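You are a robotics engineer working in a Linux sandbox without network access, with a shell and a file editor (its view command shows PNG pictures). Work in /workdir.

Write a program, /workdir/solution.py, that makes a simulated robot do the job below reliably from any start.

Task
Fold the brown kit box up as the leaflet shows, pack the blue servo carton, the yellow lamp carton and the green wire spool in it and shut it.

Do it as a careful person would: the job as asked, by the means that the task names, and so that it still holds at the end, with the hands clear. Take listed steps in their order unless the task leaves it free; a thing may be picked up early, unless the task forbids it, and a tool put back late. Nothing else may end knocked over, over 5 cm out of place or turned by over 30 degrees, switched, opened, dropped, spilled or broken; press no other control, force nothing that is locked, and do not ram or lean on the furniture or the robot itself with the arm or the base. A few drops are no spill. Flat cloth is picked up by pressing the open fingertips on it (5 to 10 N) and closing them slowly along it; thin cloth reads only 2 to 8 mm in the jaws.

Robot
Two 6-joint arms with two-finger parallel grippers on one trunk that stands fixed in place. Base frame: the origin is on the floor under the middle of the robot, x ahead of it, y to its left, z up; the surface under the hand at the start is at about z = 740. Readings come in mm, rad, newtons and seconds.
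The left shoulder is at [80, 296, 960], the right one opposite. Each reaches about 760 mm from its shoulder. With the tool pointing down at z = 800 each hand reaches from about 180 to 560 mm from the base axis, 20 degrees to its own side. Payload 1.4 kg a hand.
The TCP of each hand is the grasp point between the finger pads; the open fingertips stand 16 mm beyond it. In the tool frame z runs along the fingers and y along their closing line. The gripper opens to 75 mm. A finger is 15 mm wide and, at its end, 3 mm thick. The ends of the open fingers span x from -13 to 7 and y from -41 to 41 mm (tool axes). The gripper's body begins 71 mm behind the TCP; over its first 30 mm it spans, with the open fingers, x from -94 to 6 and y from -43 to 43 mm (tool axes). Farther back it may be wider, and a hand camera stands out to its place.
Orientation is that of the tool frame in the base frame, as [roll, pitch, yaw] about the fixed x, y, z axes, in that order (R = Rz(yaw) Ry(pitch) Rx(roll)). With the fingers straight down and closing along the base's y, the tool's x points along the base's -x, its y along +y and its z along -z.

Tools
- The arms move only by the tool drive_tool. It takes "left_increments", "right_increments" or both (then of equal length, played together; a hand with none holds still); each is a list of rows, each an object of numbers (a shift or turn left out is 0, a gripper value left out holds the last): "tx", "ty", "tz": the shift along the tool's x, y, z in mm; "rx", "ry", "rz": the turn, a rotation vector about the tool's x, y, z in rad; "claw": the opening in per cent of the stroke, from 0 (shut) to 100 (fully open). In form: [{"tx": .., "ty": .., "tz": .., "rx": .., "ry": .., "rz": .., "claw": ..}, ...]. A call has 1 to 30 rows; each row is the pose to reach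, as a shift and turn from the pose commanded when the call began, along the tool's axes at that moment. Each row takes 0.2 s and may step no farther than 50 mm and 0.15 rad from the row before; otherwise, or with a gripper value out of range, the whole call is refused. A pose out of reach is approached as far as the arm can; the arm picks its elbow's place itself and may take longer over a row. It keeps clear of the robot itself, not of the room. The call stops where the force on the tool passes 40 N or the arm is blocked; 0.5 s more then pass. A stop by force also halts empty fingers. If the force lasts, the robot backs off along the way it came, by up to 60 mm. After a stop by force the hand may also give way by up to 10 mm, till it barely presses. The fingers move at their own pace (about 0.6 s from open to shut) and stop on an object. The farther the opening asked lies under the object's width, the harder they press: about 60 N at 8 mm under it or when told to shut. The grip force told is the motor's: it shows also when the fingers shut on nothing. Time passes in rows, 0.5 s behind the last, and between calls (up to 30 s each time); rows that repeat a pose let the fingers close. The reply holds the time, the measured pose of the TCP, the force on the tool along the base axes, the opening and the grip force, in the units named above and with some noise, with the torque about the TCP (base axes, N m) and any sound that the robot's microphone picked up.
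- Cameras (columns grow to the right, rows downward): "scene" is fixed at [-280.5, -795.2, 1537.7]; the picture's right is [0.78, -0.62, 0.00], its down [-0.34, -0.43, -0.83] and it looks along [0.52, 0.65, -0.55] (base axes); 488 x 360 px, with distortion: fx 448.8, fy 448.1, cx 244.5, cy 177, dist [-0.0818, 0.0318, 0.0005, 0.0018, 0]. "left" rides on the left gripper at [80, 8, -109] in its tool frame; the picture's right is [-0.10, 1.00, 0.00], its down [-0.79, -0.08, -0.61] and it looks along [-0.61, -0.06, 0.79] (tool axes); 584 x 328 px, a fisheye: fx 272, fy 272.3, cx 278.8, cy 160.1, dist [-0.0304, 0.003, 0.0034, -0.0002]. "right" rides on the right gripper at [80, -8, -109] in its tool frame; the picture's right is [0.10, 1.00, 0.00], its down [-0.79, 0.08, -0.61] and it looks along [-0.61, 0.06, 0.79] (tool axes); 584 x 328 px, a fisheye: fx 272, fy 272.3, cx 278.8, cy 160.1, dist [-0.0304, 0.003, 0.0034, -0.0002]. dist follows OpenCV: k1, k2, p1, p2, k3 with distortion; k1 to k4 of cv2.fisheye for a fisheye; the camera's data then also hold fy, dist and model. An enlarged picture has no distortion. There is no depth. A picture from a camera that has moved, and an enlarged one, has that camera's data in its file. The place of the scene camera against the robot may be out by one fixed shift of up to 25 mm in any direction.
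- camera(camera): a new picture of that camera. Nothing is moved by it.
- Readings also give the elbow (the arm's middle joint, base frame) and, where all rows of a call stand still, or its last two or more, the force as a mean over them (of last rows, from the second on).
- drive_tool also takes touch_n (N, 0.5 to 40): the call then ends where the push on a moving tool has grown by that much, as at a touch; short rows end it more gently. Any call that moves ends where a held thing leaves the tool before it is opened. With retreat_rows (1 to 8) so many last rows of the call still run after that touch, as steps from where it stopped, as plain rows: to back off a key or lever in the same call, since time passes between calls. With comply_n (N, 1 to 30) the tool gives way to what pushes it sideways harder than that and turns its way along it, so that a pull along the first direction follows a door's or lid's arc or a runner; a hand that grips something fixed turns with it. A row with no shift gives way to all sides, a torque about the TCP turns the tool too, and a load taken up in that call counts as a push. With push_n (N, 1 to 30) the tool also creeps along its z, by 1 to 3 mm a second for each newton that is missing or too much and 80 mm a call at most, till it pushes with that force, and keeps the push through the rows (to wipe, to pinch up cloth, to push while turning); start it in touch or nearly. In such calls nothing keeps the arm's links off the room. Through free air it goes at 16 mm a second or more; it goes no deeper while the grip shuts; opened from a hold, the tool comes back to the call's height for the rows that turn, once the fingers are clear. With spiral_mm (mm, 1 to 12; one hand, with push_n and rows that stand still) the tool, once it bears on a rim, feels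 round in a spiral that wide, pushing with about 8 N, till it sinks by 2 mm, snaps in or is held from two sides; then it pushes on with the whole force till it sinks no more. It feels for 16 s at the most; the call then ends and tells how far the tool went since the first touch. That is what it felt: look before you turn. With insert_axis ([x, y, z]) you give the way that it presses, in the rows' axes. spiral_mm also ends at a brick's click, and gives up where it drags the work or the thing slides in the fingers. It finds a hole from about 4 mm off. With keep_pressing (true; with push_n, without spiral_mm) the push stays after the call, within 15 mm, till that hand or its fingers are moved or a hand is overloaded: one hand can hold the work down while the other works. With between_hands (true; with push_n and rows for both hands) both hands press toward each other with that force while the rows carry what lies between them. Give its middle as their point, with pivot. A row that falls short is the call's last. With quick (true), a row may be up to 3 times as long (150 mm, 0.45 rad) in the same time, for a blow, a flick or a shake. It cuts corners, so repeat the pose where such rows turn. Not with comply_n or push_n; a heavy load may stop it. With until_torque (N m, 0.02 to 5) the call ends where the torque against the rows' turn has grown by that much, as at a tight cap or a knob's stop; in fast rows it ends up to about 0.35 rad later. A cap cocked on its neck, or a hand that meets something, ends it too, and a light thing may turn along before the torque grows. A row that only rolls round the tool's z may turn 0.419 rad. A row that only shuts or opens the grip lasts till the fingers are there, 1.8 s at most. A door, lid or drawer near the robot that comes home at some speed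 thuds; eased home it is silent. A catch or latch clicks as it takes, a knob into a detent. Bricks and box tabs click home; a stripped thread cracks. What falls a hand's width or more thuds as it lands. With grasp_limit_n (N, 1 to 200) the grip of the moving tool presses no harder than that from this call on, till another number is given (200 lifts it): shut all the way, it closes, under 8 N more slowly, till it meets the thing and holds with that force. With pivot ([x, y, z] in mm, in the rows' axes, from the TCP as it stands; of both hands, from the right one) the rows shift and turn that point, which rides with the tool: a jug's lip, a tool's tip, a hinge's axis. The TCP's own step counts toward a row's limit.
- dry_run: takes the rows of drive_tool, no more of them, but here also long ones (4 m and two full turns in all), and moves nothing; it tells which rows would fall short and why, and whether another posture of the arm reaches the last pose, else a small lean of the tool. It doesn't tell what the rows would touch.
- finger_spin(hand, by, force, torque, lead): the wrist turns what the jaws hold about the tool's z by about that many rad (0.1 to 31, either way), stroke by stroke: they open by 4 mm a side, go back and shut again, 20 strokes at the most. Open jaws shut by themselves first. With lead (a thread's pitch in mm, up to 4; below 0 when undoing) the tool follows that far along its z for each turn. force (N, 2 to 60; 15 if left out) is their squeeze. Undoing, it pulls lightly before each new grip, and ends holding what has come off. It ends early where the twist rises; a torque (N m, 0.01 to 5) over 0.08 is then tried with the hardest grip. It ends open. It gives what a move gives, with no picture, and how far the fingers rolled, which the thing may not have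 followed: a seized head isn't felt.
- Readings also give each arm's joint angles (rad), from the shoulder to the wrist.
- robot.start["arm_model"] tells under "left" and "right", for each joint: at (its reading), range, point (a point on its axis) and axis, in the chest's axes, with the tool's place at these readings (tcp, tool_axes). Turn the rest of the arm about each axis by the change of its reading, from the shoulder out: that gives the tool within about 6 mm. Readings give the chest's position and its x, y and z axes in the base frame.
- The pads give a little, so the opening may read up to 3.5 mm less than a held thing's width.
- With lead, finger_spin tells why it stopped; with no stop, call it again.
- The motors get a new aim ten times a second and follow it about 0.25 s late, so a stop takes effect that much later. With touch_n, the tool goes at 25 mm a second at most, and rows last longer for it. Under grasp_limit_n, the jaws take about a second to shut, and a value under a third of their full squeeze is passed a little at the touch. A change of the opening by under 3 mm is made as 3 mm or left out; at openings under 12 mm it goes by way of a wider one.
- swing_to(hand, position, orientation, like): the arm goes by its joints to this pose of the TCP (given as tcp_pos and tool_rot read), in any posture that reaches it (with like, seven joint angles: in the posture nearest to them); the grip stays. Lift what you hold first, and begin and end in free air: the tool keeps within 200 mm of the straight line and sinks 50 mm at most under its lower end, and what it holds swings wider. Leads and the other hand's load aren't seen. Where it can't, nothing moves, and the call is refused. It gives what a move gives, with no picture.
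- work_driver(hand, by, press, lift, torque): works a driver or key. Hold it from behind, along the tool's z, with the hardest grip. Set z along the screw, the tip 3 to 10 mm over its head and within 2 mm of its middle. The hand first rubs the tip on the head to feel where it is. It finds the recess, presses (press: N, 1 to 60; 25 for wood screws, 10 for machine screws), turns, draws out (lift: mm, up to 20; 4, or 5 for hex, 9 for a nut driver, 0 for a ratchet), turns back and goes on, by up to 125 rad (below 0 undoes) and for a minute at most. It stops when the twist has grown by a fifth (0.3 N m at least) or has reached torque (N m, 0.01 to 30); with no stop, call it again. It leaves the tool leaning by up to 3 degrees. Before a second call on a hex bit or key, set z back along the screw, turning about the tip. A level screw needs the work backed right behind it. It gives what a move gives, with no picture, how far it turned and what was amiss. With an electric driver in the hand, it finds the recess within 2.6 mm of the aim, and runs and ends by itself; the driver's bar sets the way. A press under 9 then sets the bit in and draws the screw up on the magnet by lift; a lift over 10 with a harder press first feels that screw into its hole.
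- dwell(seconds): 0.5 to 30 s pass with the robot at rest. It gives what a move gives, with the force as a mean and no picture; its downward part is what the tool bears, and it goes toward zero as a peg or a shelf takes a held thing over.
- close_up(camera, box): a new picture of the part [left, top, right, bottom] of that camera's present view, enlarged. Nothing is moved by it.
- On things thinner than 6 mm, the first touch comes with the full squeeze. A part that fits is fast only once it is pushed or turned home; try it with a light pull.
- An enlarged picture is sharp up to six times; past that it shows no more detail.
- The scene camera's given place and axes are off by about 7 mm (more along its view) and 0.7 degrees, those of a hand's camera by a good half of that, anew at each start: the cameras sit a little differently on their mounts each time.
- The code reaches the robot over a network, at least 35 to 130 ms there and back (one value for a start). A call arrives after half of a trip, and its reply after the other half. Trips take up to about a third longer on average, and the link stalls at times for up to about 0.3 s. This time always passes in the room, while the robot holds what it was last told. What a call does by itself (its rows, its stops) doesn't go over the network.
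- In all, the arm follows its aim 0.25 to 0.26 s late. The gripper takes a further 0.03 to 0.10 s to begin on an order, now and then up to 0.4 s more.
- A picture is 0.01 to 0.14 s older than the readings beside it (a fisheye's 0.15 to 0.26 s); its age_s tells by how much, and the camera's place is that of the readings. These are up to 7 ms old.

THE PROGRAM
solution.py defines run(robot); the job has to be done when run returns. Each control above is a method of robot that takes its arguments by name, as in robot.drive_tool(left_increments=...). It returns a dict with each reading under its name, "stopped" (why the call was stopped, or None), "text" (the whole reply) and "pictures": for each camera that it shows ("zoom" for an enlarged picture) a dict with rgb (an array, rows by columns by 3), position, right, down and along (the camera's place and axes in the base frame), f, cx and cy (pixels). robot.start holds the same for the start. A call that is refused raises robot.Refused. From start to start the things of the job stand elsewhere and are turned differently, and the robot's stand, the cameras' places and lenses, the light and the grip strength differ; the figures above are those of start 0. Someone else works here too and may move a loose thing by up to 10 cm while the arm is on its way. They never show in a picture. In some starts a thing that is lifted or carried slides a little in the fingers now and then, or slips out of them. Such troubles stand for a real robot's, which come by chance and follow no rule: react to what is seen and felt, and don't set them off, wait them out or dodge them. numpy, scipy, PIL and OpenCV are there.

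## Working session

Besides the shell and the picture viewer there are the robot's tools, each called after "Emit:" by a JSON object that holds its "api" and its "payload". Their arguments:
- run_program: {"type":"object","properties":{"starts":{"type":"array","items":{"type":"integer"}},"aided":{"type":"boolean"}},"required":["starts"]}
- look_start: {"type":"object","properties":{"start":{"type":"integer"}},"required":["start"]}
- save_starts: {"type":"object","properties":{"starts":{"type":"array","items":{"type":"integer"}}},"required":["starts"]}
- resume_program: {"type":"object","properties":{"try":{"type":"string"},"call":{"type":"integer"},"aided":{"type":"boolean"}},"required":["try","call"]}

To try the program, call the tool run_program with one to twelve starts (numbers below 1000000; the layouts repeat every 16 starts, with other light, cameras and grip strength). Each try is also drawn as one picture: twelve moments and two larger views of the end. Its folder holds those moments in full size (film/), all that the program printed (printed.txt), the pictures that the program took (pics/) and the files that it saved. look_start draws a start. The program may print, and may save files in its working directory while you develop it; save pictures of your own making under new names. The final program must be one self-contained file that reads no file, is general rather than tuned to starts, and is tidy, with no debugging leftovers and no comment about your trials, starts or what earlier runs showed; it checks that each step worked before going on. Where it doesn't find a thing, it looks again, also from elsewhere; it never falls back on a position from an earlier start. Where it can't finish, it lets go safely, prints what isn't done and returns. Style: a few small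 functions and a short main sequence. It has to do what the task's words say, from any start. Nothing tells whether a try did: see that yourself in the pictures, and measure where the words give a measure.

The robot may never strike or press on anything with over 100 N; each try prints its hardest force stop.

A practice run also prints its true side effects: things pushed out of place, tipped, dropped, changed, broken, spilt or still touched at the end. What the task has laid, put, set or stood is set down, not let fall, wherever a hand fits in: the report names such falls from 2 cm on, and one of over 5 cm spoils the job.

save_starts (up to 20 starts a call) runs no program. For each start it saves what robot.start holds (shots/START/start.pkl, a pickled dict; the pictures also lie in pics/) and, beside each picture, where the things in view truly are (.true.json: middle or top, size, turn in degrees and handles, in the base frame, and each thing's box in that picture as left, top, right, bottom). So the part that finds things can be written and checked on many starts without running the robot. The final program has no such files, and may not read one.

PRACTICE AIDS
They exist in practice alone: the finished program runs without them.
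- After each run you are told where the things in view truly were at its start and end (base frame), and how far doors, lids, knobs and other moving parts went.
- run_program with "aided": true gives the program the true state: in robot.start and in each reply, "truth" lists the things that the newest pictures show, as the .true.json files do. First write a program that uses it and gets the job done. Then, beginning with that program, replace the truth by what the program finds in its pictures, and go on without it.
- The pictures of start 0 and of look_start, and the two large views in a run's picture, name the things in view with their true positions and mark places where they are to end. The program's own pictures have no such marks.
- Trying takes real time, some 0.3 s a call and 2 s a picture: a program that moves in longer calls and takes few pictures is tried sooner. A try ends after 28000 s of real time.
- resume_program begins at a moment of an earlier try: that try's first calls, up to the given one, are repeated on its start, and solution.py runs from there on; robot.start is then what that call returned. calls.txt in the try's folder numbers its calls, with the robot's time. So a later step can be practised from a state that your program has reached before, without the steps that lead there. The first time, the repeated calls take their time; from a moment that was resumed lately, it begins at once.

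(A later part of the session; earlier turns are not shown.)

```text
truly, at the start (base frame, mm): brown kit box middle [356.0, -89.0, 741.0], turned 171.0 degrees; blue servo carton middle [328.0, 202.0, 751.0], turned 138.0 degrees; brown kit box inside top [355.0, -91.0, 743.0], turned 171.0 degrees; yellow lamp carton middle [437.0, 217.0, 750.0], turned 152.0 degrees; green wire spool middle [551.0, 123.0, 751.0], turned -78.0 degrees; brown kit box right side middle [241.0, -70.0, 741.0], turned to 0.0 degrees (shut 90.0, open 0.0); brown kit box back wall middle [338.0, -194.0, 741.0], turned to -0.0 degrees (shut 90.0, open 0.0); brown kit box front wall middle [373.0, 15.0, 741.0], turned to -0.0 degrees (shut 90.0, open 0.0); brown kit box right back ear middle [224.0, -174.0, 741.0], turned to 0.0 degrees (shut 90.0, open 0.0); brown kit box left side middle [470.0, -108.0, 741.0], turned to 0.0 degrees (shut 90.0, open 0.0); brown kit box right front ear middle [259.0, 36.0, 741.0], turned to -0.0 degrees (shut 90.0, open 0.0); brown kit box wall top middle [377.0, 42.0, 741.0], turned to -0.0 degrees (shut 90.0, open 0.0); brown kit box left back ear middle [452.0, -212.0, 741.0], turned to 0.0 degrees (shut 90.0, open 0.0); brown kit box inner wall middle [382.0, 69.0, 741.0], turned to 0.0 degrees (shut 90.0, open 0.0); brown kit box left front ear middle [487.0, -2.0, 741.0], turned to -0.0 degrees (shut 90.0, open 0.0); brown kit box lid middle [322.0, -293.0, 741.0], turned to 0.0 degrees (shut 90.0, open 0.0)
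truly, at the end (base frame, mm): brown kit box middle [403.0, -11.0, 741.0], turned 172.0 degrees; brown kit box inside top [403.0, -13.0, 743.0], turned 172.0 degrees; brown kit box back wall middle [393.0, -93.0, 766.0], turned to 87.4 degrees (shut 90.0, open 0.0); brown kit box right front ear middle [353.0, 75.0, 765.0], turned to 89.6 degrees (shut 90.0, open 0.0); brown kit box wall top middle [414.0, 67.0, 790.0], turned to 89.7 degrees (shut 90.0, open 0.0); brown kit box front wall middle [414.0, 70.0, 766.0], turned to 89.4 degrees (shut 90.0, open 0.0); brown kit box inner wall middle [413.0, 63.0, 766.0], turned to 89.5 degrees (shut 90.0, open 0.0)
truly, parts that move: brown kit box right side turns from 90 (shut) to 0 (open) degrees: 0 at the start, 0 to 151.7 on the way, 91.5 at the end; brown kit box back wall turns from 90 (shut) to 0 (open) degrees: -0 at the start, -0.5 to 90.6 on the way, 87.4 at the end; brown kit box front wall turns from 90 (shut) to 0 (open) degrees: -0 at the start, -0.2 to 91.1 on the way, 89.4 at the end; brown kit box right back ear turns from 90 (shut) to 0 (open) degrees: 0 at the start, -48.3 to 161.8 on the way, 89.7 at the end; brown kit box left side turns from 90 (shut) to 0 (open) degrees: 0 at the start, 0 to 160.2 on the way, 89.3 at the end; brown kit box right front ear turns from 90 (shut) to 0 (open) degrees: -0 at the start, -43.7 to 158.2 on the way, 89.6 at the end; brown kit box wall top turns from 90 (shut) to 0 (open) degrees: -0 at the start, -0.1 to 97.2 on the way, 89.7 at the end; brown kit box left back ear turns from 90 (shut) to 0 (open) degrees: 0 at the start, -76.2 to 158.9 on the way, 89.4 at the end

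start 60: the program ran to its end; ended at 1921 s after 930 calls; force stops 3, the hardest at 40 N; side effects: none; picture: runs/077_start60/film.png
truly, at the start (base frame, mm): brown kit box middle [358.0, -133.0, 741.0], turned -166.0 degrees; blue servo carton middle [625.0, 207.0, 751.0], turned -106.0 degrees; brown kit box inside top [358.0, -135.0, 743.0], turned -166.0 degrees; yellow lamp carton middle [576.0, 294.0, 750.0], turned -143.0 degrees; green wire spool middle [429.0, 101.0, 751.0], turned -101.0 degrees; brown kit box right side middle [245.0, -160.0, 741.0], turned to 0.0 degrees (shut 90.0, open 0.0); brown kit box front wall middle [333.0, -30.0, 741.0], turned to -0.0 degrees (shut 90.0, open 0.0); brown kit box right front ear middle [220.0, -56.0, 741.0], turned to -0.0 degrees (shut 90.0, open 0.0); brown kit box wall top middle [326.0, -4.0, 741.0], turned to -0.0 degrees (shut 90.0, open 0.0); brown kit box back wall middle [383.0, -236.0, 741.0], turned to -0.0 degrees (shut 90.0, open 0.0); brown kit box right back ear middle [270.0, -262.0, 741.0], turned to 0.0 degrees (shut 90.0, open 0.0); brown kit box inner wall middle [320.0, 23.0, 741.0], turned to 0.0 degrees (shut 90.0, open 0.0); brown kit box left side middle [470.0, -106.0, 741.0], turned to 0.0 degrees (shut 90.0, open 0.0); brown kit box left front ear middle [445.0, -1.0, 741.0], turned to -0.0 degrees (shut 90.0, open 0.0); brown kit box left back ear middle [495.0, -208.0, 741.0], turned to 0.0 degrees (shut 90.0, open 0.0); brown kit box lid middle [407.0, -333.0, 741.0], turned to 0.0 degrees (shut 90.0, open 0.0)
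truly, at the end (base frame, mm): brown kit box middle [404.0, -47.0, 741.0], turned 175.0 degrees; blue servo carton middle [440.0, -81.0, 754.0], turned -162.0 degrees; brown kit box inside top [404.0, -48.0, 743.0], turned 175.0 degrees; yellow lamp carton middle [360.0, -65.0, 753.0], turned 117.0 degrees; brown kit box right back ear middle [333.0, -120.0, 766.0], turned to 89.4 degrees (shut 90.0, open 0.0); brown kit box back wall middle [397.0, -129.0, 766.0], turned to 87.4 degrees (shut 90.0, open 0.0); brown kit box left back ear middle [462.0, -130.0, 766.0], turned to 89.4 degrees (shut 90.0, open 0.0); brown kit box right lid wing middle [316.0, -44.0, 769.0], turned to 87.8 degrees (shut 90.0, open 0.0); brown kit box lid middle [403.0, -54.0, 788.0], turned to 93.9 degrees (shut 90.0, open 0.0); brown kit box right side middle [312.0, -39.0, 766.0], turned to 89.4 degrees (shut 90.0, open 0.0)
truly, parts that move: brown kit box right side turns from 90 (shut) to 0 (open) degrees: 0 at the start, 0 to 160 on the way, 89.4 at the end; brown kit box front wall turns from 90 (shut) to 0 (open) degrees: -0 at the start, -0.2 to 90.7 on the way, 89.4 at the end; brown kit box right front ear turns from 90 (shut) to 0 (open) degrees: -0 at the start, -75.8 to 168.5 on the way, 89.6 at the end; brown kit box wall top turns from 90 (shut) to 0 (open) degrees: -0 at the start, -0.1 to 98.4 on the way, 90.4 at the end; brown kit box back wall turns from 90 (shut) to 0 (open) degrees: -0 at the start, -0.5 to 90.7 on the way, 87.4 at the end; brown kit box right back ear turns from 90 (shut) to 0 (open) degrees: 0 at the start, -75.8 to 162.3 on the way, 89.4 at the end; brown kit box inner wall turns from 90 (shut) to 0 (open) degrees: 0 at the start, -1.2 to 110.6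 on the way, 88.7 at the end; brown kit box left side turns from 90 (shut) to 0 (open) degrees: 0 at the start, 0 to 159.5 on the way, 89.4 at the end

start 63: the program ran to its end; ended at 241 s after 152 calls; force stops 0; side effects: none; picture: runs/077_start63/film.png
truly, at the start (base frame, mm): brown kit box middle [453.0, 22.0, 741.0], turned 148.0 degrees; blue servo carton middle [695.0, 236.0, 751.0], turned 115.0 degrees; brown kit box inside top [452.0, 21.0, 743.0], turned 148.0 degrees; yellow lamp carton middle [394.0, 254.0, 750.0], turned -171.0 degrees; green wire spool middle [523.0, 308.0, 751.0], turned -109.0 degrees; brown kit box right back ear middle [300.0, -5.0, 741.0], turned to 0.0 degrees (shut 90.0, open 0.0); brown kit box right lid wing middle [253.0, -99.0, 741.0], turned to 0.0 degrees (shut 90.0, open 0.0); brown kit box right side middle [355.0, 84.0, 741.0], turned to 0.0 degrees (shut 90.0, open 0.0); brown kit box back wall middle [397.0, -67.0, 741.0], turned to -0.0 degrees (shut 90.0, open 0.0); brown kit box lid middle [344.0, -152.0, 741.0], turned to 0.0 degrees (shut 90.0, open 0.0); brown kit box right front ear middle [413.0, 175.0, 741.0], turned to -0.0 degrees (shut 90.0, open 0.0); brown kit box lid flap middle [292.0, -234.0, 741.0], turned to 0.0 degrees (shut 90.0, open 0.0); brown kit box left back ear middle [495.0, -128.0, 741.0], turned to 0.0 degrees (shut 90.0, open 0.0); brown kit box left lid wing middle [431.0, -211.0, 741.0], turned to 0.0 degrees (shut 90.0, open 0.0); brown kit box inner wall middle [538.0, 158.0, 741.0], turned to 0.0 degrees (shut 90.0, open 0.0); brown kit box wall top middle [524.0, 135.0, 741.0], turned to -0.0 degrees (shut 90.0, open 0.0)
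truly, at the end (base frame, mm): brown kit box middle [453.0, 22.0, 741.0], turned 148.0 degrees; blue servo carton middle [695.0, 236.0, 751.0], turned 115.0 degrees; brown kit box inside top [452.0, 21.0, 743.0], turned 148.0 degrees; yellow lamp carton middle [394.0, 254.0, 750.0], turned -171.0 degrees; green wire spool middle [523.0, 308.0, 751.0], turned -109.0 degrees; brown kit box lid flap middle [292.0, -234.0, 741.0], turned to 0.0 degrees (shut 90.0, open 0.0); brown kit box left lid wing middle [431.0, -211.0, 741.0], turned to 0.0 degrees (shut 90.0, open 0.0); brown kit box lid middle [344.0, -152.0, 741.0], turned to 0.0 degrees (shut 90.0, open 0.0); brown kit box right front ear middle [413.0, 175.0, 741.0], turned to -0.0 degrees (shut 90.0, open 0.0); brown kit box right lid wing middle [253.0, -99.0, 741.0], turned to 0.0 degrees (shut 90.0, open 0.0); brown kit box right side middle [355.0, 84.0, 741.0], turned to 0.0 degrees (shut 90.0, open 0.0); folded orange t-shirt middle [-9.0, 638.0, 771.0], turned 1.0 degrees; brown kit box back wall middle [397.0, -67.0, 741.0], turned to -0.0 degrees (shut 90.0, open 0.0); brown kit box left back ear middle [495.0, -128.0, 741.0], turned to 0.0 degrees (shut 90.0, open 0.0)
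truly, parts that move: brown kit box right back ear turns from 90 (shut) to 0 (open) degrees: 0 at the start, 0 to 0 on the way, 0 at the end; brown kit box right lid wing turns from 90 (shut) to 0 (open) degrees: 0 at the start, 0 to 0 on the way, 0 at the end; brown kit box right side turns from 90 (shut) to 0 (open) degrees: 0 at the start, 0 to 0 on the way, 0 at the end; brown kit box back wall turns from 90 (shut) to 0 (open) degrees: -0 at the start, -0 to -0 on the way, -0 at the end; brown kit box lid turns from 90 (shut) to 0 (open) degrees: 0 at the start, 0 to 0 on the way, 0 at the end; brown kit box right front ear turns from 90 (shut) to 0 (open) degrees: -0 at the start, -0 to -0 on the way, -0 at the end; brown kit box lid flap turns from 90 (shut) to 0 (open) degrees: 0 at the start, 0 to 0 on the way, 0 at the end; brown kit box left back ear turns from 90 (shut) to 0 (open) degrees: 0 at the start, 0 to 0 on the way, 0 at the end
```

```bash
cd /workdir; ls runs | tail -15; cat dev/sA.txt | tail -30; cat dev/sB.txt | tail -30; ps aux | grep sim.py | head
```

```text
076_start43
076_start45
076_start46
077_start48
077_start50
077_start51
077_start52
077_start53
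077_start56
077_start58
077_start59
077_start60
077_start61
077_start62
077_start63
20  PRrs:1.0r PRrs:1.0r PRrs:1.0r TUrs:0.1r PUrs:0.9l PRls:1.0r PRls:1.0r PRls:1.0r TUls:0.1r PUls:0.2r PUlbe:X>[302,-41,174]~~~:-0.0r PUrfe:X>[315,-154,136]~~~:0.5l PUrbe:X Tg-inf Tb-4.91 Ty-6.45L:X Tg-inf Tb-4.73 Ty-inf:X Tg-5.61 Tb-5.32 Ty-inf:X>[484,-16,132]~:-0.6l PUlfe:X>[380,-6,169]~:-0.7l PRiw:X>[401,-5,153]~:0.8l PRiw:0.8l PRiw:0.8l RO:-0.5l>[411,-5,163]~:0.2l SE:1.0l PRlf:0.9r PRlf:0.9r PRlf:0.9r RAL:X Tg-inf Tb-inf Ty-inf:X>[422,-19,-1]~~~:0.4l TWrlw:X>[432,9,49]~:-0.1l TWllw:X>[433,-38,129]~~:0.6r TWlf:X>[433,-8,102]~:0.2l:X>[409,-21,174]~~:0.2r Tb-1.74 Ty-inf Ty-6.43L Ty-1.25 Tg-0.85 SH:0.2r MARK end t1008 cpu269
36  PRls:1.0r PRls:1.0r PRls:1.0r PRls:1.0r TUls:0.4r PUls:0.6r PRrs:1.0r PRrs:1.0r PRrs:1.0r TUrs:0.2r PUrs:0.8l PUlbe:X>[306,-159,129]~:-1.1r PUrfe:0.3l PUrbe:X Tb-1.82 Tg-4.65 Ty-7.24L:X Tg-5.04 Tb-3.14:X:X Tg-1.79 Ty-6.4L:X>[410,-45,39]~~:0.1l PUlfe:0.8r PRiw:0.9r PRiw:0.9r PRiw:0.9r RO:X>[381,-9,-3]~:-0.2r SE:0.9r PRlf:X>[419,-186,12]~~:0.3l PRlf:0.3l PRlf:0.3l RAL:0.4l TWrlw:X>[424,-11,53]~:-0.2l TWllw:X>[427,-34,130]~~:0.1r TWlf:X>[432,-92,95]~:0.4l:X>[414,-40,165]~~:-0.1r Tb-1.8 Ty-0.71 Tg-0.3 SH:-0.1r MARK end t908 cpu209
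52  PRls:1.0r PRls:1.0r PRls:1.0r TUls:0.2r PUls:0.6r PRrs:1.0r PRrs:1.0r PRrs:1.0r TUrs:0.1r PUrs:0.8l PUlbe:X>[270,-109,162]~~:-0.6r PUrfe:X>[336,-190,131]~:0.6l PUrbe:X Tg-inf Tb-inf Ty-4.63L:X Tg-inf Tb-3.32 Ty-4.54:X Tg-5.9 Tb-5.73 Ty-inf:X>[455,29,168]~:-1.0r PUlfe:X>[389,19,175]~:-0.1l PRiw:X>[400,-38,145]~:0.9l PRiw:0.8l PRiw:0.8l RO:-0.6l>[386,-21,157]~:0.3l SE:1.0l PRlf:0.5r>[398,-5,164]~:0.9r PRlf:0.9r PRlf:0.9r RAL:X:X>[408,-25,-5]~~~~:0.5l TWrlw:X>[440,16,48]~:-0.3l TWllw:X>[433,-28,129]~~:0.3r TWlf:X>[431,-41,98]~:0.2l:X>[409,-18,175]~~:0.2r Tb-2.49 Ty-1.43 Tg-0.94 SH:0.2r MARK end t973 cpu179
68  PRrs:1.0r PRrs:1.0r PRrs:1.0r TUrs:0.1r PUrs:1.0l PRls:1.0r PRls:1.0r PRls:1.0r TUls:-0.4r>[287,-170,133]~:0.3r PUls:0.7r PUlbe:-1.2r>[323,-25,174]~~:0.0r PUrfe:X>[290,-146,124]~~~:0.1l PUrbe:X Tb-5.07L Tg-inf Ty-inf:X Tg-inf Ty-5.77L Tb-inf:X Tg-4.47 Ty-5.52L:X>[467,48,155]~:-0.7r PUlfe:X>[329,-36,160]~:-0.4l PRiw:X>[399,-10,154]~:0.8l PRiw:0.8l PRiw:0.8l RO:-0.4l>[393,17,169]~:0.1l SE:0.5l PRlf:1.0r PRlf:1.0r PRlf:1.0r RAL:X:X>[400,-27,-8]~~~~:0.4l TWrlw:X>[449,5,38]~:-0.2l TWllw:X>[433,-26,130]~~:0.2r TWlf:X>[437,-19,106]~:0.1l:X>[408,-13,172]~~:0.3r Tb-4.02L Tb-4.37L Tb-1.32 Ty-3.87 Tg-1.17 SH:0.3r MARK end t1006 cpu247
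0  PRrs:0.7r PRrs:0.7r PRrs:0.7r TUrs:0.2r PUrs:0.6l PRls:0.6r PRls:0.6r PRls:0.6r PRls:0.6r TUls:-0.7r>[385,-58,157]~:0.2r PUls:0.1r PUlbe:0.4r PUrfe:0.5l PUrbe:X>[404,-33,191]~:0.2r PUlfe:-0.7l>[370,-6,202]~:-0.6l PRiw:-0.1l>[400,-40,180]~:0.7l PRiw:0.7l PRiw:0.7l RO:-0.3l SE:0.9l PRlf:1.0r PRlf:1.0r PRlf:1.0r RAL:0.4r TWrlw:X>[442,37,45]~~:0.0l TWllw:X>[434,-35,130]~~:0.4r TWlf:X>[434,-23,102]~:0.3l:X>[410,-20,175]~~:0.8r Tb-1.61 Ty-0.43 Tg-1.11 SH:0.8r MARK end t849 cpu70
1  PRrs:0.4r PRrs:0.4r PRrs:0.4r TUrs:-0.3r PUrs:0.4l PRls:-0.3r>[394,-83,165]~:0.9r PRls:0.9r PRls:0.9r PRls:0.9r TUls:-0.0r PUls:-0.4r>[404,-73,153]~:-0.0r PUlbe:0.3r PUrfe:0.7l PUrbe:X>[414,-42,204]~:0.6r PUlfe:-0.2l PRiw:-0.2l>[400,-40,180]~:0.7l PRiw:0.7l PRiw:0.7l RO:-0.2l SE:0.9r PRlf:1.0r PRlf:1.0r PRlf:1.0r RAL:0.5r TWrlw:X>[439,45,47]~~:0.0l TWllw:X>[438,-34,127]~~:0.1r TWlf:X>[448,-23,107]~:0.3l:X>[410,-20,175]~~:0.8r Tb-1.49 Ty-1.01 Tg-1.45 SH:0.8r MARK end t844 cpu72
2  PRrs:0.6r PRrs:0.6r PRrs:0.6r TUrs:-0.7r PUrs:-0.4r>[425,-75,148]~:0.4l PRls:0.9r PRls:0.9r PRls:0.9r PRls:0.9r TUls:0.2r PUls:-0.1r PUlbe:0.2r PUrfe:0.7l PUrbe:X>[393,-76,199]~:0.1r PUlfe:-0.6l>[374,-69,207]~:0.2l PRiw:0.2l>[396,-66,184]~:0.7r PRiw:0.7r PRiw:0.7r RO:-1.1l>[404,-62,176]~:-0.2l SE:0.9l PRlf:1.0r PRlf:1.0r PRlf:1.0r RAL:0.4r TWrlw:X>[432,7,50]~~:-0.2l TWllw:X>[434,-22,131]~~:0.3r TWlf:X>[435,-38,99]~:0.3l:X>[410,-20,175]~~:0.8r Tb-1.38 Ty-0.55 Tg0.46 SH:0.8r MARK end t881 cpu90
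3  PRrs:0.8r PRrs:0.8r PRrs:0.8r TUrs:0.1r PUrs:-0.6r>[419,-84,170]~:0.4l PRls:0.7r PRls:0.7r PRls:0.7r PRls:0.6r TUls:-0.7r>[386,-90,158]~:0.2r PUls:-0.1r PUlbe:0.2r PUrfe:0.2l PUrbe:X>[329,-54,208]~:0.0r PUlfe:-0.1l PRiw:X>[397,-88,177]~:0.7r PRiw:0.7r PRiw:0.7r RO:-0.2l SE:1.0r PRlf:1.0r PRlf:1.0r PRlf:1.0r RAL:0.2r TWrlw:X>[438,-10,51]~~:-0.2l TWllw:X>[432,-28,131]~~:0.2r TWlf:X>[432,-36,102]~:0.2l:X>[410,-20,175]~~:0.8r Tb-1.06L Ty-0.81 Tg0.56 SH:0.8r MARK end t847 cpu82
5  PRls:1.0r PRls:1.0r PRls:1.0r PRls:1.0r TUls:0.1r PUls:-0.2r PRrs:-2.4r>[370,-94,175]~:0.5r PRrs:0.5r>[359,-79,160]~:0.8r PRrs:0.9r PRrs:0.9r TUrs:X>[386,-114,169]~:0.2r PUrs:X>[325,-134,119]~:-0.3l PUlbe:-1.3r>[365,-131,165]~:0.3r PUrfe:-0.7l>[378,-44,150]~:0.4l PUrbe:X>[353,-298,197]~:0.1r PUlfe:-1.3l>[318,-83,191]~:-0.1l PRiw:X>[378,-74,172]~:0.7l PRiw:0.7l PRiw:0.7l RO:-0.2l SE:1.0l PRlf:1.0r PRlf:1.0r PRlf:1.0r RAL:0.3r TWrlw:X>[427,38,47]~~~:-0.0l TWllw:X>[412,-28,131]~~:0.8r TWlf:X>[420,-29,100]~:0.1l:X>[410,-20,175]~~:0.8r Tb-1.34 Ty-0.28 Tg0.13 SH:0.8r MARK end t929 cpu117
6  PRls:0.9r PRls:0.9r PRls:0.9r TUls:0.2r PUls:0.5r PRrs:-0.3l>[360,-45,161]~:0.9r PRrs:0.9r PRrs:0.9r PRrs:0.9r TUrs:X>[396,-41,167]~:0.3r PUrs:X>[418,-23,164]~:0.3l PUlbe:-0.8r>[373,-35,152]~:0.3r PUrfe:0.3l PUrbe:X>[342,-265,200]~:-0.1r PUlfe:-0.5l>[298,-18,172]~:-0.8l PRiw:0.4r>[386,-41,168]~:0.8l PRiw:0.8l PRiw:0.8l RO:-0.2l SE:1.0l PRlf:0.9r PRlf:0.9r PRlf:0.9r RAL:0.3r TWrlw:X>[432,37,51]~~~:-0.2l TWllw:X>[414,-17,132]~~:0.5r TWlf:X>[420,-29,99]~:0.2l:X>[410,-20,175]~~:0.8r Tb-1.4 Ty-0.26 Tg0.3 SH:0.8r MARK end t885 cpu123
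7  PRrs:0.9r PRrs:0.9r PRrs:0.9r TUrs:0.3r PUrs:0.6l PRls:0.9r PRls:0.9r PRls:0.9r TUls:-0.3r PUls:0.1r PUlbe:0.2r PUrfe:0.7l PUrbe:X>[386,-29,202]~:0.2r PUlfe:-0.1l PRiw:0.2r>[400,-40,180]~:0.7l PRiw:0.7l PRiw:0.7l RO:-0.3l SE:1.0l PRlf:1.0r PRlf:1.0r PRlf:1.0r RAL:0.5r TWrlw:X>[441,42,47]~~:-0.1l TWllw:X>[432,-24,131]~~:0.3r TWlf:X>[437,-27,104]~:0.3l:X>[410,-20,175]~~:0.8r Tb-1.19 Ty-0.85 Tg-1.31 SH:0.8r MARK end t820 cpu58
29  PRls:0.9r PRls:0.9r PRls:0.9r TUls:0.2r PUls:0.5r PRrs:X Ty-0.36 Tb-2.1 Tg-3.64:X>[427,-49,134]~:0.9r PRrs:0.9r PRrs:0.9r TUrs:0.1r PUrs:0.5l PUlbe:-0.2r PUrfe:0.7l PUrbe:X>[401,31,236]~~~~:0.8r PUlfe:-0.3l PRiw:X>[398,8,143]~~~:0.9l PRiw:0.9l PRiw:0.9l RO:-0.7l>[401,30,160]~:0.2l SE:0.9l PRlf:0.9r PRlf:0.9r PRlf:0.9r RAL:X:X>[409,-7,0]~~~~:0.5l TWrlw:X>[453,27,52]~:-0.2l TWllw:X>[432,-28,127]~~:0.2r TWlf:X>[429,-44,99]~:0.3l:X>[408,-19,175]~~:-0.1r Tb-inf Tb-3.59 Tb-2.02L Ty-1.23 Tg-0.19 SH:-0.1r MARK end t917 cpu174
45  PRls:0.9r PRls:0.9r PRls:0.9r TUls:0.3r PUls:0.6r PRrs:X>[329,-110,141]~:0.4r PRrs:0.5r PRrs:0.7r PRrs:0.8r TUrs:-1.5r PUrs:X Ty-0.59 Tg-2.4 Tb-3.77:X>[415,-47,136]~:0.5l PUlbe:-0.1r PUrfe:0.8l PUrbe:X>[460,-1,147]~:-1.2r PUlfe:X>[398,50,180]~:0.2l PRiw:X>[407,2,146]~:0.9l PRiw:0.9l PRiw:0.9l RO:-0.8l>[406,43,168]~:0.3l SE:0.9l PRlf:1.0r PRlf:1.0r PRlf:1.0r RAL:X:X>[400,-12,-3]~~~~:0.5l TWrlw:X>[442,21,56]~:-0.1l TWllw:X>[433,-28,129]~~:-0.0r TWlf:X>[435,-37,103]~:0.2l:X>[410,-17,174]~~:-0.2r Tb-1.93 Ty-1.71 Tg-2.0 SH:-0.2r MARK end t916 cpu220
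61  PRls:0.9r PRls:0.9r PRls:0.9r TUls:0.1r PUls:0.6r PRrs:X Ty-0.53 Tb-2.57L Tg-3.5:X>[414,-56,133]~:1.0r PRrs:1.0r PRrs:1.0r TUrs:-0.1r PUrs:0.6l PUlbe:0.1r PUrfe:0.7l PUrbe:X>[410,60,175]~:-1.4r PUlfe:-0.8l PRiw:X>[371,-27,149]~:1.0l PRiw:0.9l PRiw:0.9l RO:-0.5l>[380,16,168]~:0.3l SE:1.0l PRlf:0.9r PRlf:0.9r PRlf:0.9r RAL:X Tg-4.21 Ty-1.79:X Tg-3.71 Ty-inf Tb-7.57:X>[505,145,170]~:-0.5r TWrlw:X>[434,21,53]~~:-0.3l TWllw:X>[436,-28,127]~~:0.1r TWlf:X>[434,-33,103]~:0.3l:X>[413,-20,174]~~:-0.1r Tb-4.86 Tb-6.49 Tb-5.25 Tb-4.0 Tb-3.2 Ty-1.64 Tg-inf Tg-5.08 Tg-2.04 SH:-0.1r MARK end t1003 cpu162
8  PRls:1.0r PRls:1.0r PRls:1.0r PRls:1.0r TUls:0.1r PUls:-0.2r PRrs:X>[365,-89,169]~:0.7r PRrs:0.8r PRrs:0.7r PRrs:0.8r TUrs:X>[391,-73,171]~:0.3r PUrs:X>[409,-138,179]~:-0.3r PUlbe:-1.6r>[369,-147,176]~:0.5r PUrfe:X>[379,-56,157]~:0.1l PUrbe:X>[368,-216,197]~:0.5r PUlfe:-0.6l>[314,-108,187]~:-0.1l PRiw:X>[373,-84,175]~:0.7r PRiw:0.7r PRiw:0.7r RO:-0.8l>[396,-53,174]~:-0.3l SE:0.9r PRlf:1.0r PRlf:1.0r PRlf:1.0r RAL:0.4r TWrlw:X>[424,28,52]~~:-0.8l TWllw:X>[409,-30,128]~~:0.3r TWlf:X>[420,-24,97]~:0.1l:X>[410,-20,175]~~:0.8r Tb-1.28L Ty-0.48 Tg0.45 SH:0.8r MARK end t912 cpu202
9  PRrs:0.3l PRrs:0.3l PRrs:0.3l TUrs:-0.2l PUrs:0.3l PRls:-2.2l>[407,-69,158]~:0.9r PRls:0.9r PRls:0.8r PRls:0.9r TUls:0.1r PUls:-0.4r>[404,-73,153]~:-0.0r PUlbe:0.2r PUrfe:0.7l PUrbe:X>[413,-34,203]~:0.7r PUlfe:0.1l PRiw:-1.2r>[400,-40,180]~:0.7l PRiw:0.7l PRiw:0.7l RO:0.0l SE:1.0l PRlf:1.0r PRlf:1.0r PRlf:1.0r RAL:0.4r TWrlw:X>[455,41,51]~~:-0.2l TWllw:X>[430,-36,132]~~:0.2r TWlf:X>[449,-34,106]~:0.2l:X>[410,-20,175]~~:0.8r Tb-1.83 Ty-1.83 Tg0.02 SH:0.8r MARK end t851 cpu71
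10  PRrs:0.9r PRrs:0.9r PRrs:0.9r TUrs:0.3r PUrs:0.4l PRls:0.9r PRls:0.9r PRls:0.9r PRls:0.9r TUls:0.2r PUls:-0.0r PUlbe:0.2r PUrfe:0.7l PUrbe:X>[388,-62,204]~:0.3r PUlfe:0.0l PRiw:0.8r PRiw:0.8r PRiw:0.8r RO:X>[421,-104,182]~:-0.0l SE:0.9r PRlf:1.0r PRlf:1.0r PRlf:1.0r RAL:0.0r TWrlw:X>[431,1,59]~~:-0.3l TWllw:X>[433,-35,131]~~:0.4r TWlf:X>[435,-23,101]~:0.3l:X>[410,-20,175]~~:0.8r Tb-1.25 Ty-0.67 Tg0.55 SH:0.8r MARK end t800 cpu104
11  PRrs:0.6r PRrs:0.6r PRrs:0.6r TUrs:0.1r PUrs:0.4l PRls:0.5r>[394,-83,165]~:0.9r PRls:0.9r PRls:0.9r PRls:0.9r TUls:-0.5r>[386,-87,154]~:0.2r PUls:0.3r PUlbe:0.3r PUrfe:0.5l PUrbe:X>[383,-47,204]~:0.4r PUlfe:0.2l PRiw:0.1l>[393,-83,180]~:0.7r PRiw:0.7r PRiw:0.7r RO:-0.2l SE:0.9l PRlf:1.0r PRlf:1.0r PRlf:1.0r RAL:0.2r TWrlw:X>[446,-30,43]~~:-0.3l TWllw:X>[434,-29,132]~~:0.3r TWlf:X>[431,-28,100]~:0.2l:X>[410,-20,175]~~:0.8r Tb-1.57 Ty-0.7 Tg-0.99 SH:0.8r MARK end t856 cpu78
12  PRls:0.8r PRls:0.8r PRls:0.8r PRls:0.8r TUls:-0.3l PUls:-0.2r PRrs:-0.9r>[381,-161,170]~:0.8r PRrs:0.8r PRrs:0.8r PRrs:0.8r TUrs:0.3r PUrs:X>[345,-113,120]~:0.0l PUlbe:-1.1r>[376,-176,172]~:0.5r PUrfe:-0.9l>[372,-158,157]~:0.5l PUrbe:X>[344,-234,199]~:0.2r PUlfe:-0.2l PRiw:X>[404,-163,174]~:0.9r PRiw:0.9r PRiw:0.9r RO:-0.5l SE:1.0r PRlf:1.0r PRlf:1.0r PRlf:1.0r RAL:-0.1r TWrlw:X>[422,-112,52]~~~:-0.8l TWllw:X>[415,-78,130]~~:0.4r TWlf:X>[430,-61,101]~:0.2l:X>[414,-53,175]~~:0.7r Tb-2.2L Ty-0.59 Tg0.47 SH:0.7r MARK end t910 cpu124
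14  PRrs:0.6l PRrs:0.6l PRrs:0.5l TUrs:-0.2l PUrs:0.1l PRls:-0.8r>[388,-59,154]~:0.9r PRls:0.9r PRls:0.9r TUls:-0.4r PUls:0.3r PUlbe:0.1r PUrfe:0.6l PUrbe:X>[397,-105,196]~:0.1r PUlfe:-0.5l>[367,-55,196]~:0.1l PRiw:X>[400,-40,180]~:0.7l PRiw:0.7l PRiw:0.7l RO:-0.3l SE:1.0l PRlf:1.0r PRlf:1.0r PRlf:1.0r RAL:0.5r TWrlw:X>[459,39,52]~~:-0.2l TWllw:X>[432,-27,131]~~:0.1r TWlf:X>[438,-22,106]~:0.1l:X>[410,-20,175]~~:0.8r Tb-1.08 Ty-8.1L Ty-3.23L Ty-0.13 Tg-0.61 SH:0.8r MARK end t891 cpu85
15  PRrs:0.7r PRrs:0.7r PRrs:0.7r TUrs:0.1r PUrs:0.3l PRls:0.6r PRls:0.6r PRls:0.6r PRls:0.6r TUls:-0.0r PUls:-0.7r>[393,-62,151]~:0.3r PUlbe:0.3r PUrfe:0.7l PUrbe:X>[389,-25,200]~:0.1r PUlfe:-0.1l PRiw:0.3r>[400,-40,180]~:0.7l PRiw:0.7l PRiw:0.7l RO:-0.0l SE:1.0l PRlf:1.0r PRlf:1.0r PRlf:1.0r RAL:0.4r TWrlw:X>[443,41,58]~~:-0.1l TWllw:X>[433,-32,130]~~:0.5r TWlf:X>[430,-39,100]~:0.2l:X>[410,-20,175]~~:0.8r Tb-2.03L Ty-0.31 Tg0.54 SH:0.8r MARK end t837 cpu58
agent    20135  0.0  0.0   4320  2628 ?        S    09:59   0:00 grep sim.py
```

```bash
cd /workdir; cat runs/077_start48/dev.txt | cut -c1-220 | tail -40; echo ------; cat runs/077_start63/dev.txt | cut -c1-220 | tail -40; cat runs/077_start48/printed.txt | tail; cat runs/077_start63/printed.txt | tail
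```

```text
item blue servo carton 2 (228,-14,4) 22.0 11.1 0 ([386.0, 298.0, 751.0], 152.0, 0)
item blue servo carton 1 (187,-433,314) 42.0 29.0 4 ([386.0, 298.0, 751.0], 152.0, 0)
item blue servo carton 2 (140,-361,317) 42.0 27.5 0 ([386.0, 298.0, 751.0], 152.0, 0)
item blue servo carton 2 (122,-437,306) 22.0 33.6 0 ([386.0, 298.0, 751.0], 152.0, 0)
item blue servo carton 2 (228,-14,4) 22.0 11.1 0 ([386.0, 298.0, 751.0], 152.0, 0)
item blue servo carton 1 (142,-279,320) 42.0 13.5 0 ([386.0, 298.0, 751.0], 152.0, 0)
item blue servo carton 1 (143,-318,323) 42.0 17.0 0 ([386.0, 298.0, 751.0], 152.0, 0)
item blue servo carton 1 (123,-409,17) 22.0 25.4 0 ([386.0, 298.0, 751.0], 152.0, 0)
item blue servo carton 2 (139,-361,323) 42.0 27.5 0 ([386.0, 298.0, 751.0], 152.0, 0)
item blue servo carton 2 (215,-97,343) 22.0 10.7 0 ([386.0, 298.0, 751.0], 152.0, 0)
item blue servo carton 2 (228,-14,4) 22.0 11.1 0 ([386.0, 298.0, 751.0], 152.0, 0)
item blue servo carton 1 (215,-96,347) 22.0 10.1 6 ([386.0, 298.0, 751.0], 152.0, 0)
item blue servo carton 2 (142,-356,318) 42.0 27.3 0 ([386.0, 298.0, 751.0], 152.0, 0)
item blue servo carton 2 (228,-14,4) 22.0 11.1 0 ([386.0, 298.0, 751.0], 152.0, 0)
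item blue servo carton 2 (215,-97,343) 22.0 10.7 0 ([386.0, 298.0, 751.0], 152.0, 0)
item blue servo carton 1 (238,-699,11) 22.0 8.8 0 ([386.0, 298.0, 751.0], 152.0, 0)
item blue servo carton 1 (242,-699,298) 22.0 9.4 0 ([386.0, 298.0, 751.0], 152.0, 0)
item blue servo carton 2 (141,-359,357) 42.0 27.5 0 ([386.0, 298.0, 751.0], 152.0, 0)
item blue servo carton 2 (215,-97,343) 22.0 10.7 0 ([386.0, 298.0, 751.0], 152.0, 0)
item blue servo carton 2 (228,-14,4) 22.0 11.1 0 ([386.0, 298.0, 751.0], 152.0, 0)
item blue servo carton 1 (220,-84,285) 22.0 26.4 5 ([386.0, 298.0, 751.0], 152.0, 0)
item blue servo carton 1 (215,-74,301) 22.0 28.3 5 ([386.0, 298.0, 751.0], 152.0, 0)
item blue servo carton 2 (139,-361,320) 42.0 27.5 0 ([386.0, 298.0, 751.0], 152.0, 0)
item blue servo carton 2 (215,-97,343) 22.0 10.7 0 ([386.0, 298.0, 751.0], 152.0, 0)
item blue servo carton 2 (228,-14,4) 22.0 11.1 0 ([386.0, 298.0, 751.0], 152.0, 0)
item blue servo carton 2 (139,-361,320) 42.0 27.5 0 ([386.0, 298.0, 751.0], 152.0, 0)
item blue servo carton 2 (215,-97,343) 22.0 10.9 0 ([386.0, 298.0, 751.0], 152.0, 0)
item blue servo carton 2 (228,-14,4) 22.0 11.1 0 ([386.0, 298.0, 751.0], 152.0, 0)
item blue servo carton 2 (140,-360,320) 42.0 27.4 0 ([386.0, 298.0, 751.0], 152.0, 0)
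item blue servo carton 2 (215,-97,343) 22.0 10.9 0 ([386.0, 298.0, 751.0], 152.0, 0)
item blue servo carton 2 (228,-14,4) 22.0 11.1 0 ([386.0, 298.0, 751.0], 152.0, 0)
item blue servo carton 2 (140,-361,348) 42.0 27.6 0 ([386.0, 298.0, 751.0], 152.0, 0)
item blue servo carton 2 (215,-97,343) 22.0 10.9 0 ([386.0, 298.0, 751.0], 152.0, 0)
item blue servo carton 2 (228,-14,4) 22.0 11.1 0 ([386.0, 298.0, 751.0], 152.0, 0)
item blue servo carton 2 (140,-358,325) 42.0 27.4 0 ([386.0, 298.0, 751.0], 152.0, 0)
item blue servo carton 2 (215,-97,343) 22.0 10.9 0 ([386.0, 298.0, 751.0], 152.0, 0)
item blue servo carton 2 (228,-14,4) 22.0 11.1 0 ([386.0, 298.0, 751.0], 152.0, 0)
Stopped, since the blue servo carton is nowhere to be seen. Not done: finding the things, raising the sides, locking the front wall, raising the lid, packing the items, shutting the box.
FAILED 
MARK end 182.8 (429,-20,163) 
------
    see5 nothing
    see6 nothing
    see7 nothing
    see8 nothing
    see9 nothing
    see10 nothing
    see11 nothing
    see12 nothing
    see13 nothing
    see14 nothing
    see15 nothing
    see16 nothing
    see17 nothing
    see18 nothing
    see19 nothing
    see20 nothing
    see21 nothing
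    see22 nothing
    see23 nothing
    see24 nothing
    see25 nothing
    see26 nothing
    see27 nothing
    see28 nothing
    see29 nothing
    see30 nothing
    see31 nothing
    see32 nothing
    see33 nothing
    see34 nothing
    see35 nothing
    see36 nothing
    see37 nothing
    see38 nothing
    see39 nothing
    see40 nothing
    see41 nothing
Stopped, since the hands cannot be calibrated. Not done: finding the things, raising the sides, locking the front wall, raising the lid, packing the items, shutting the box.
FAILED 
MARK end 241.4 (361,-87,322) 
```

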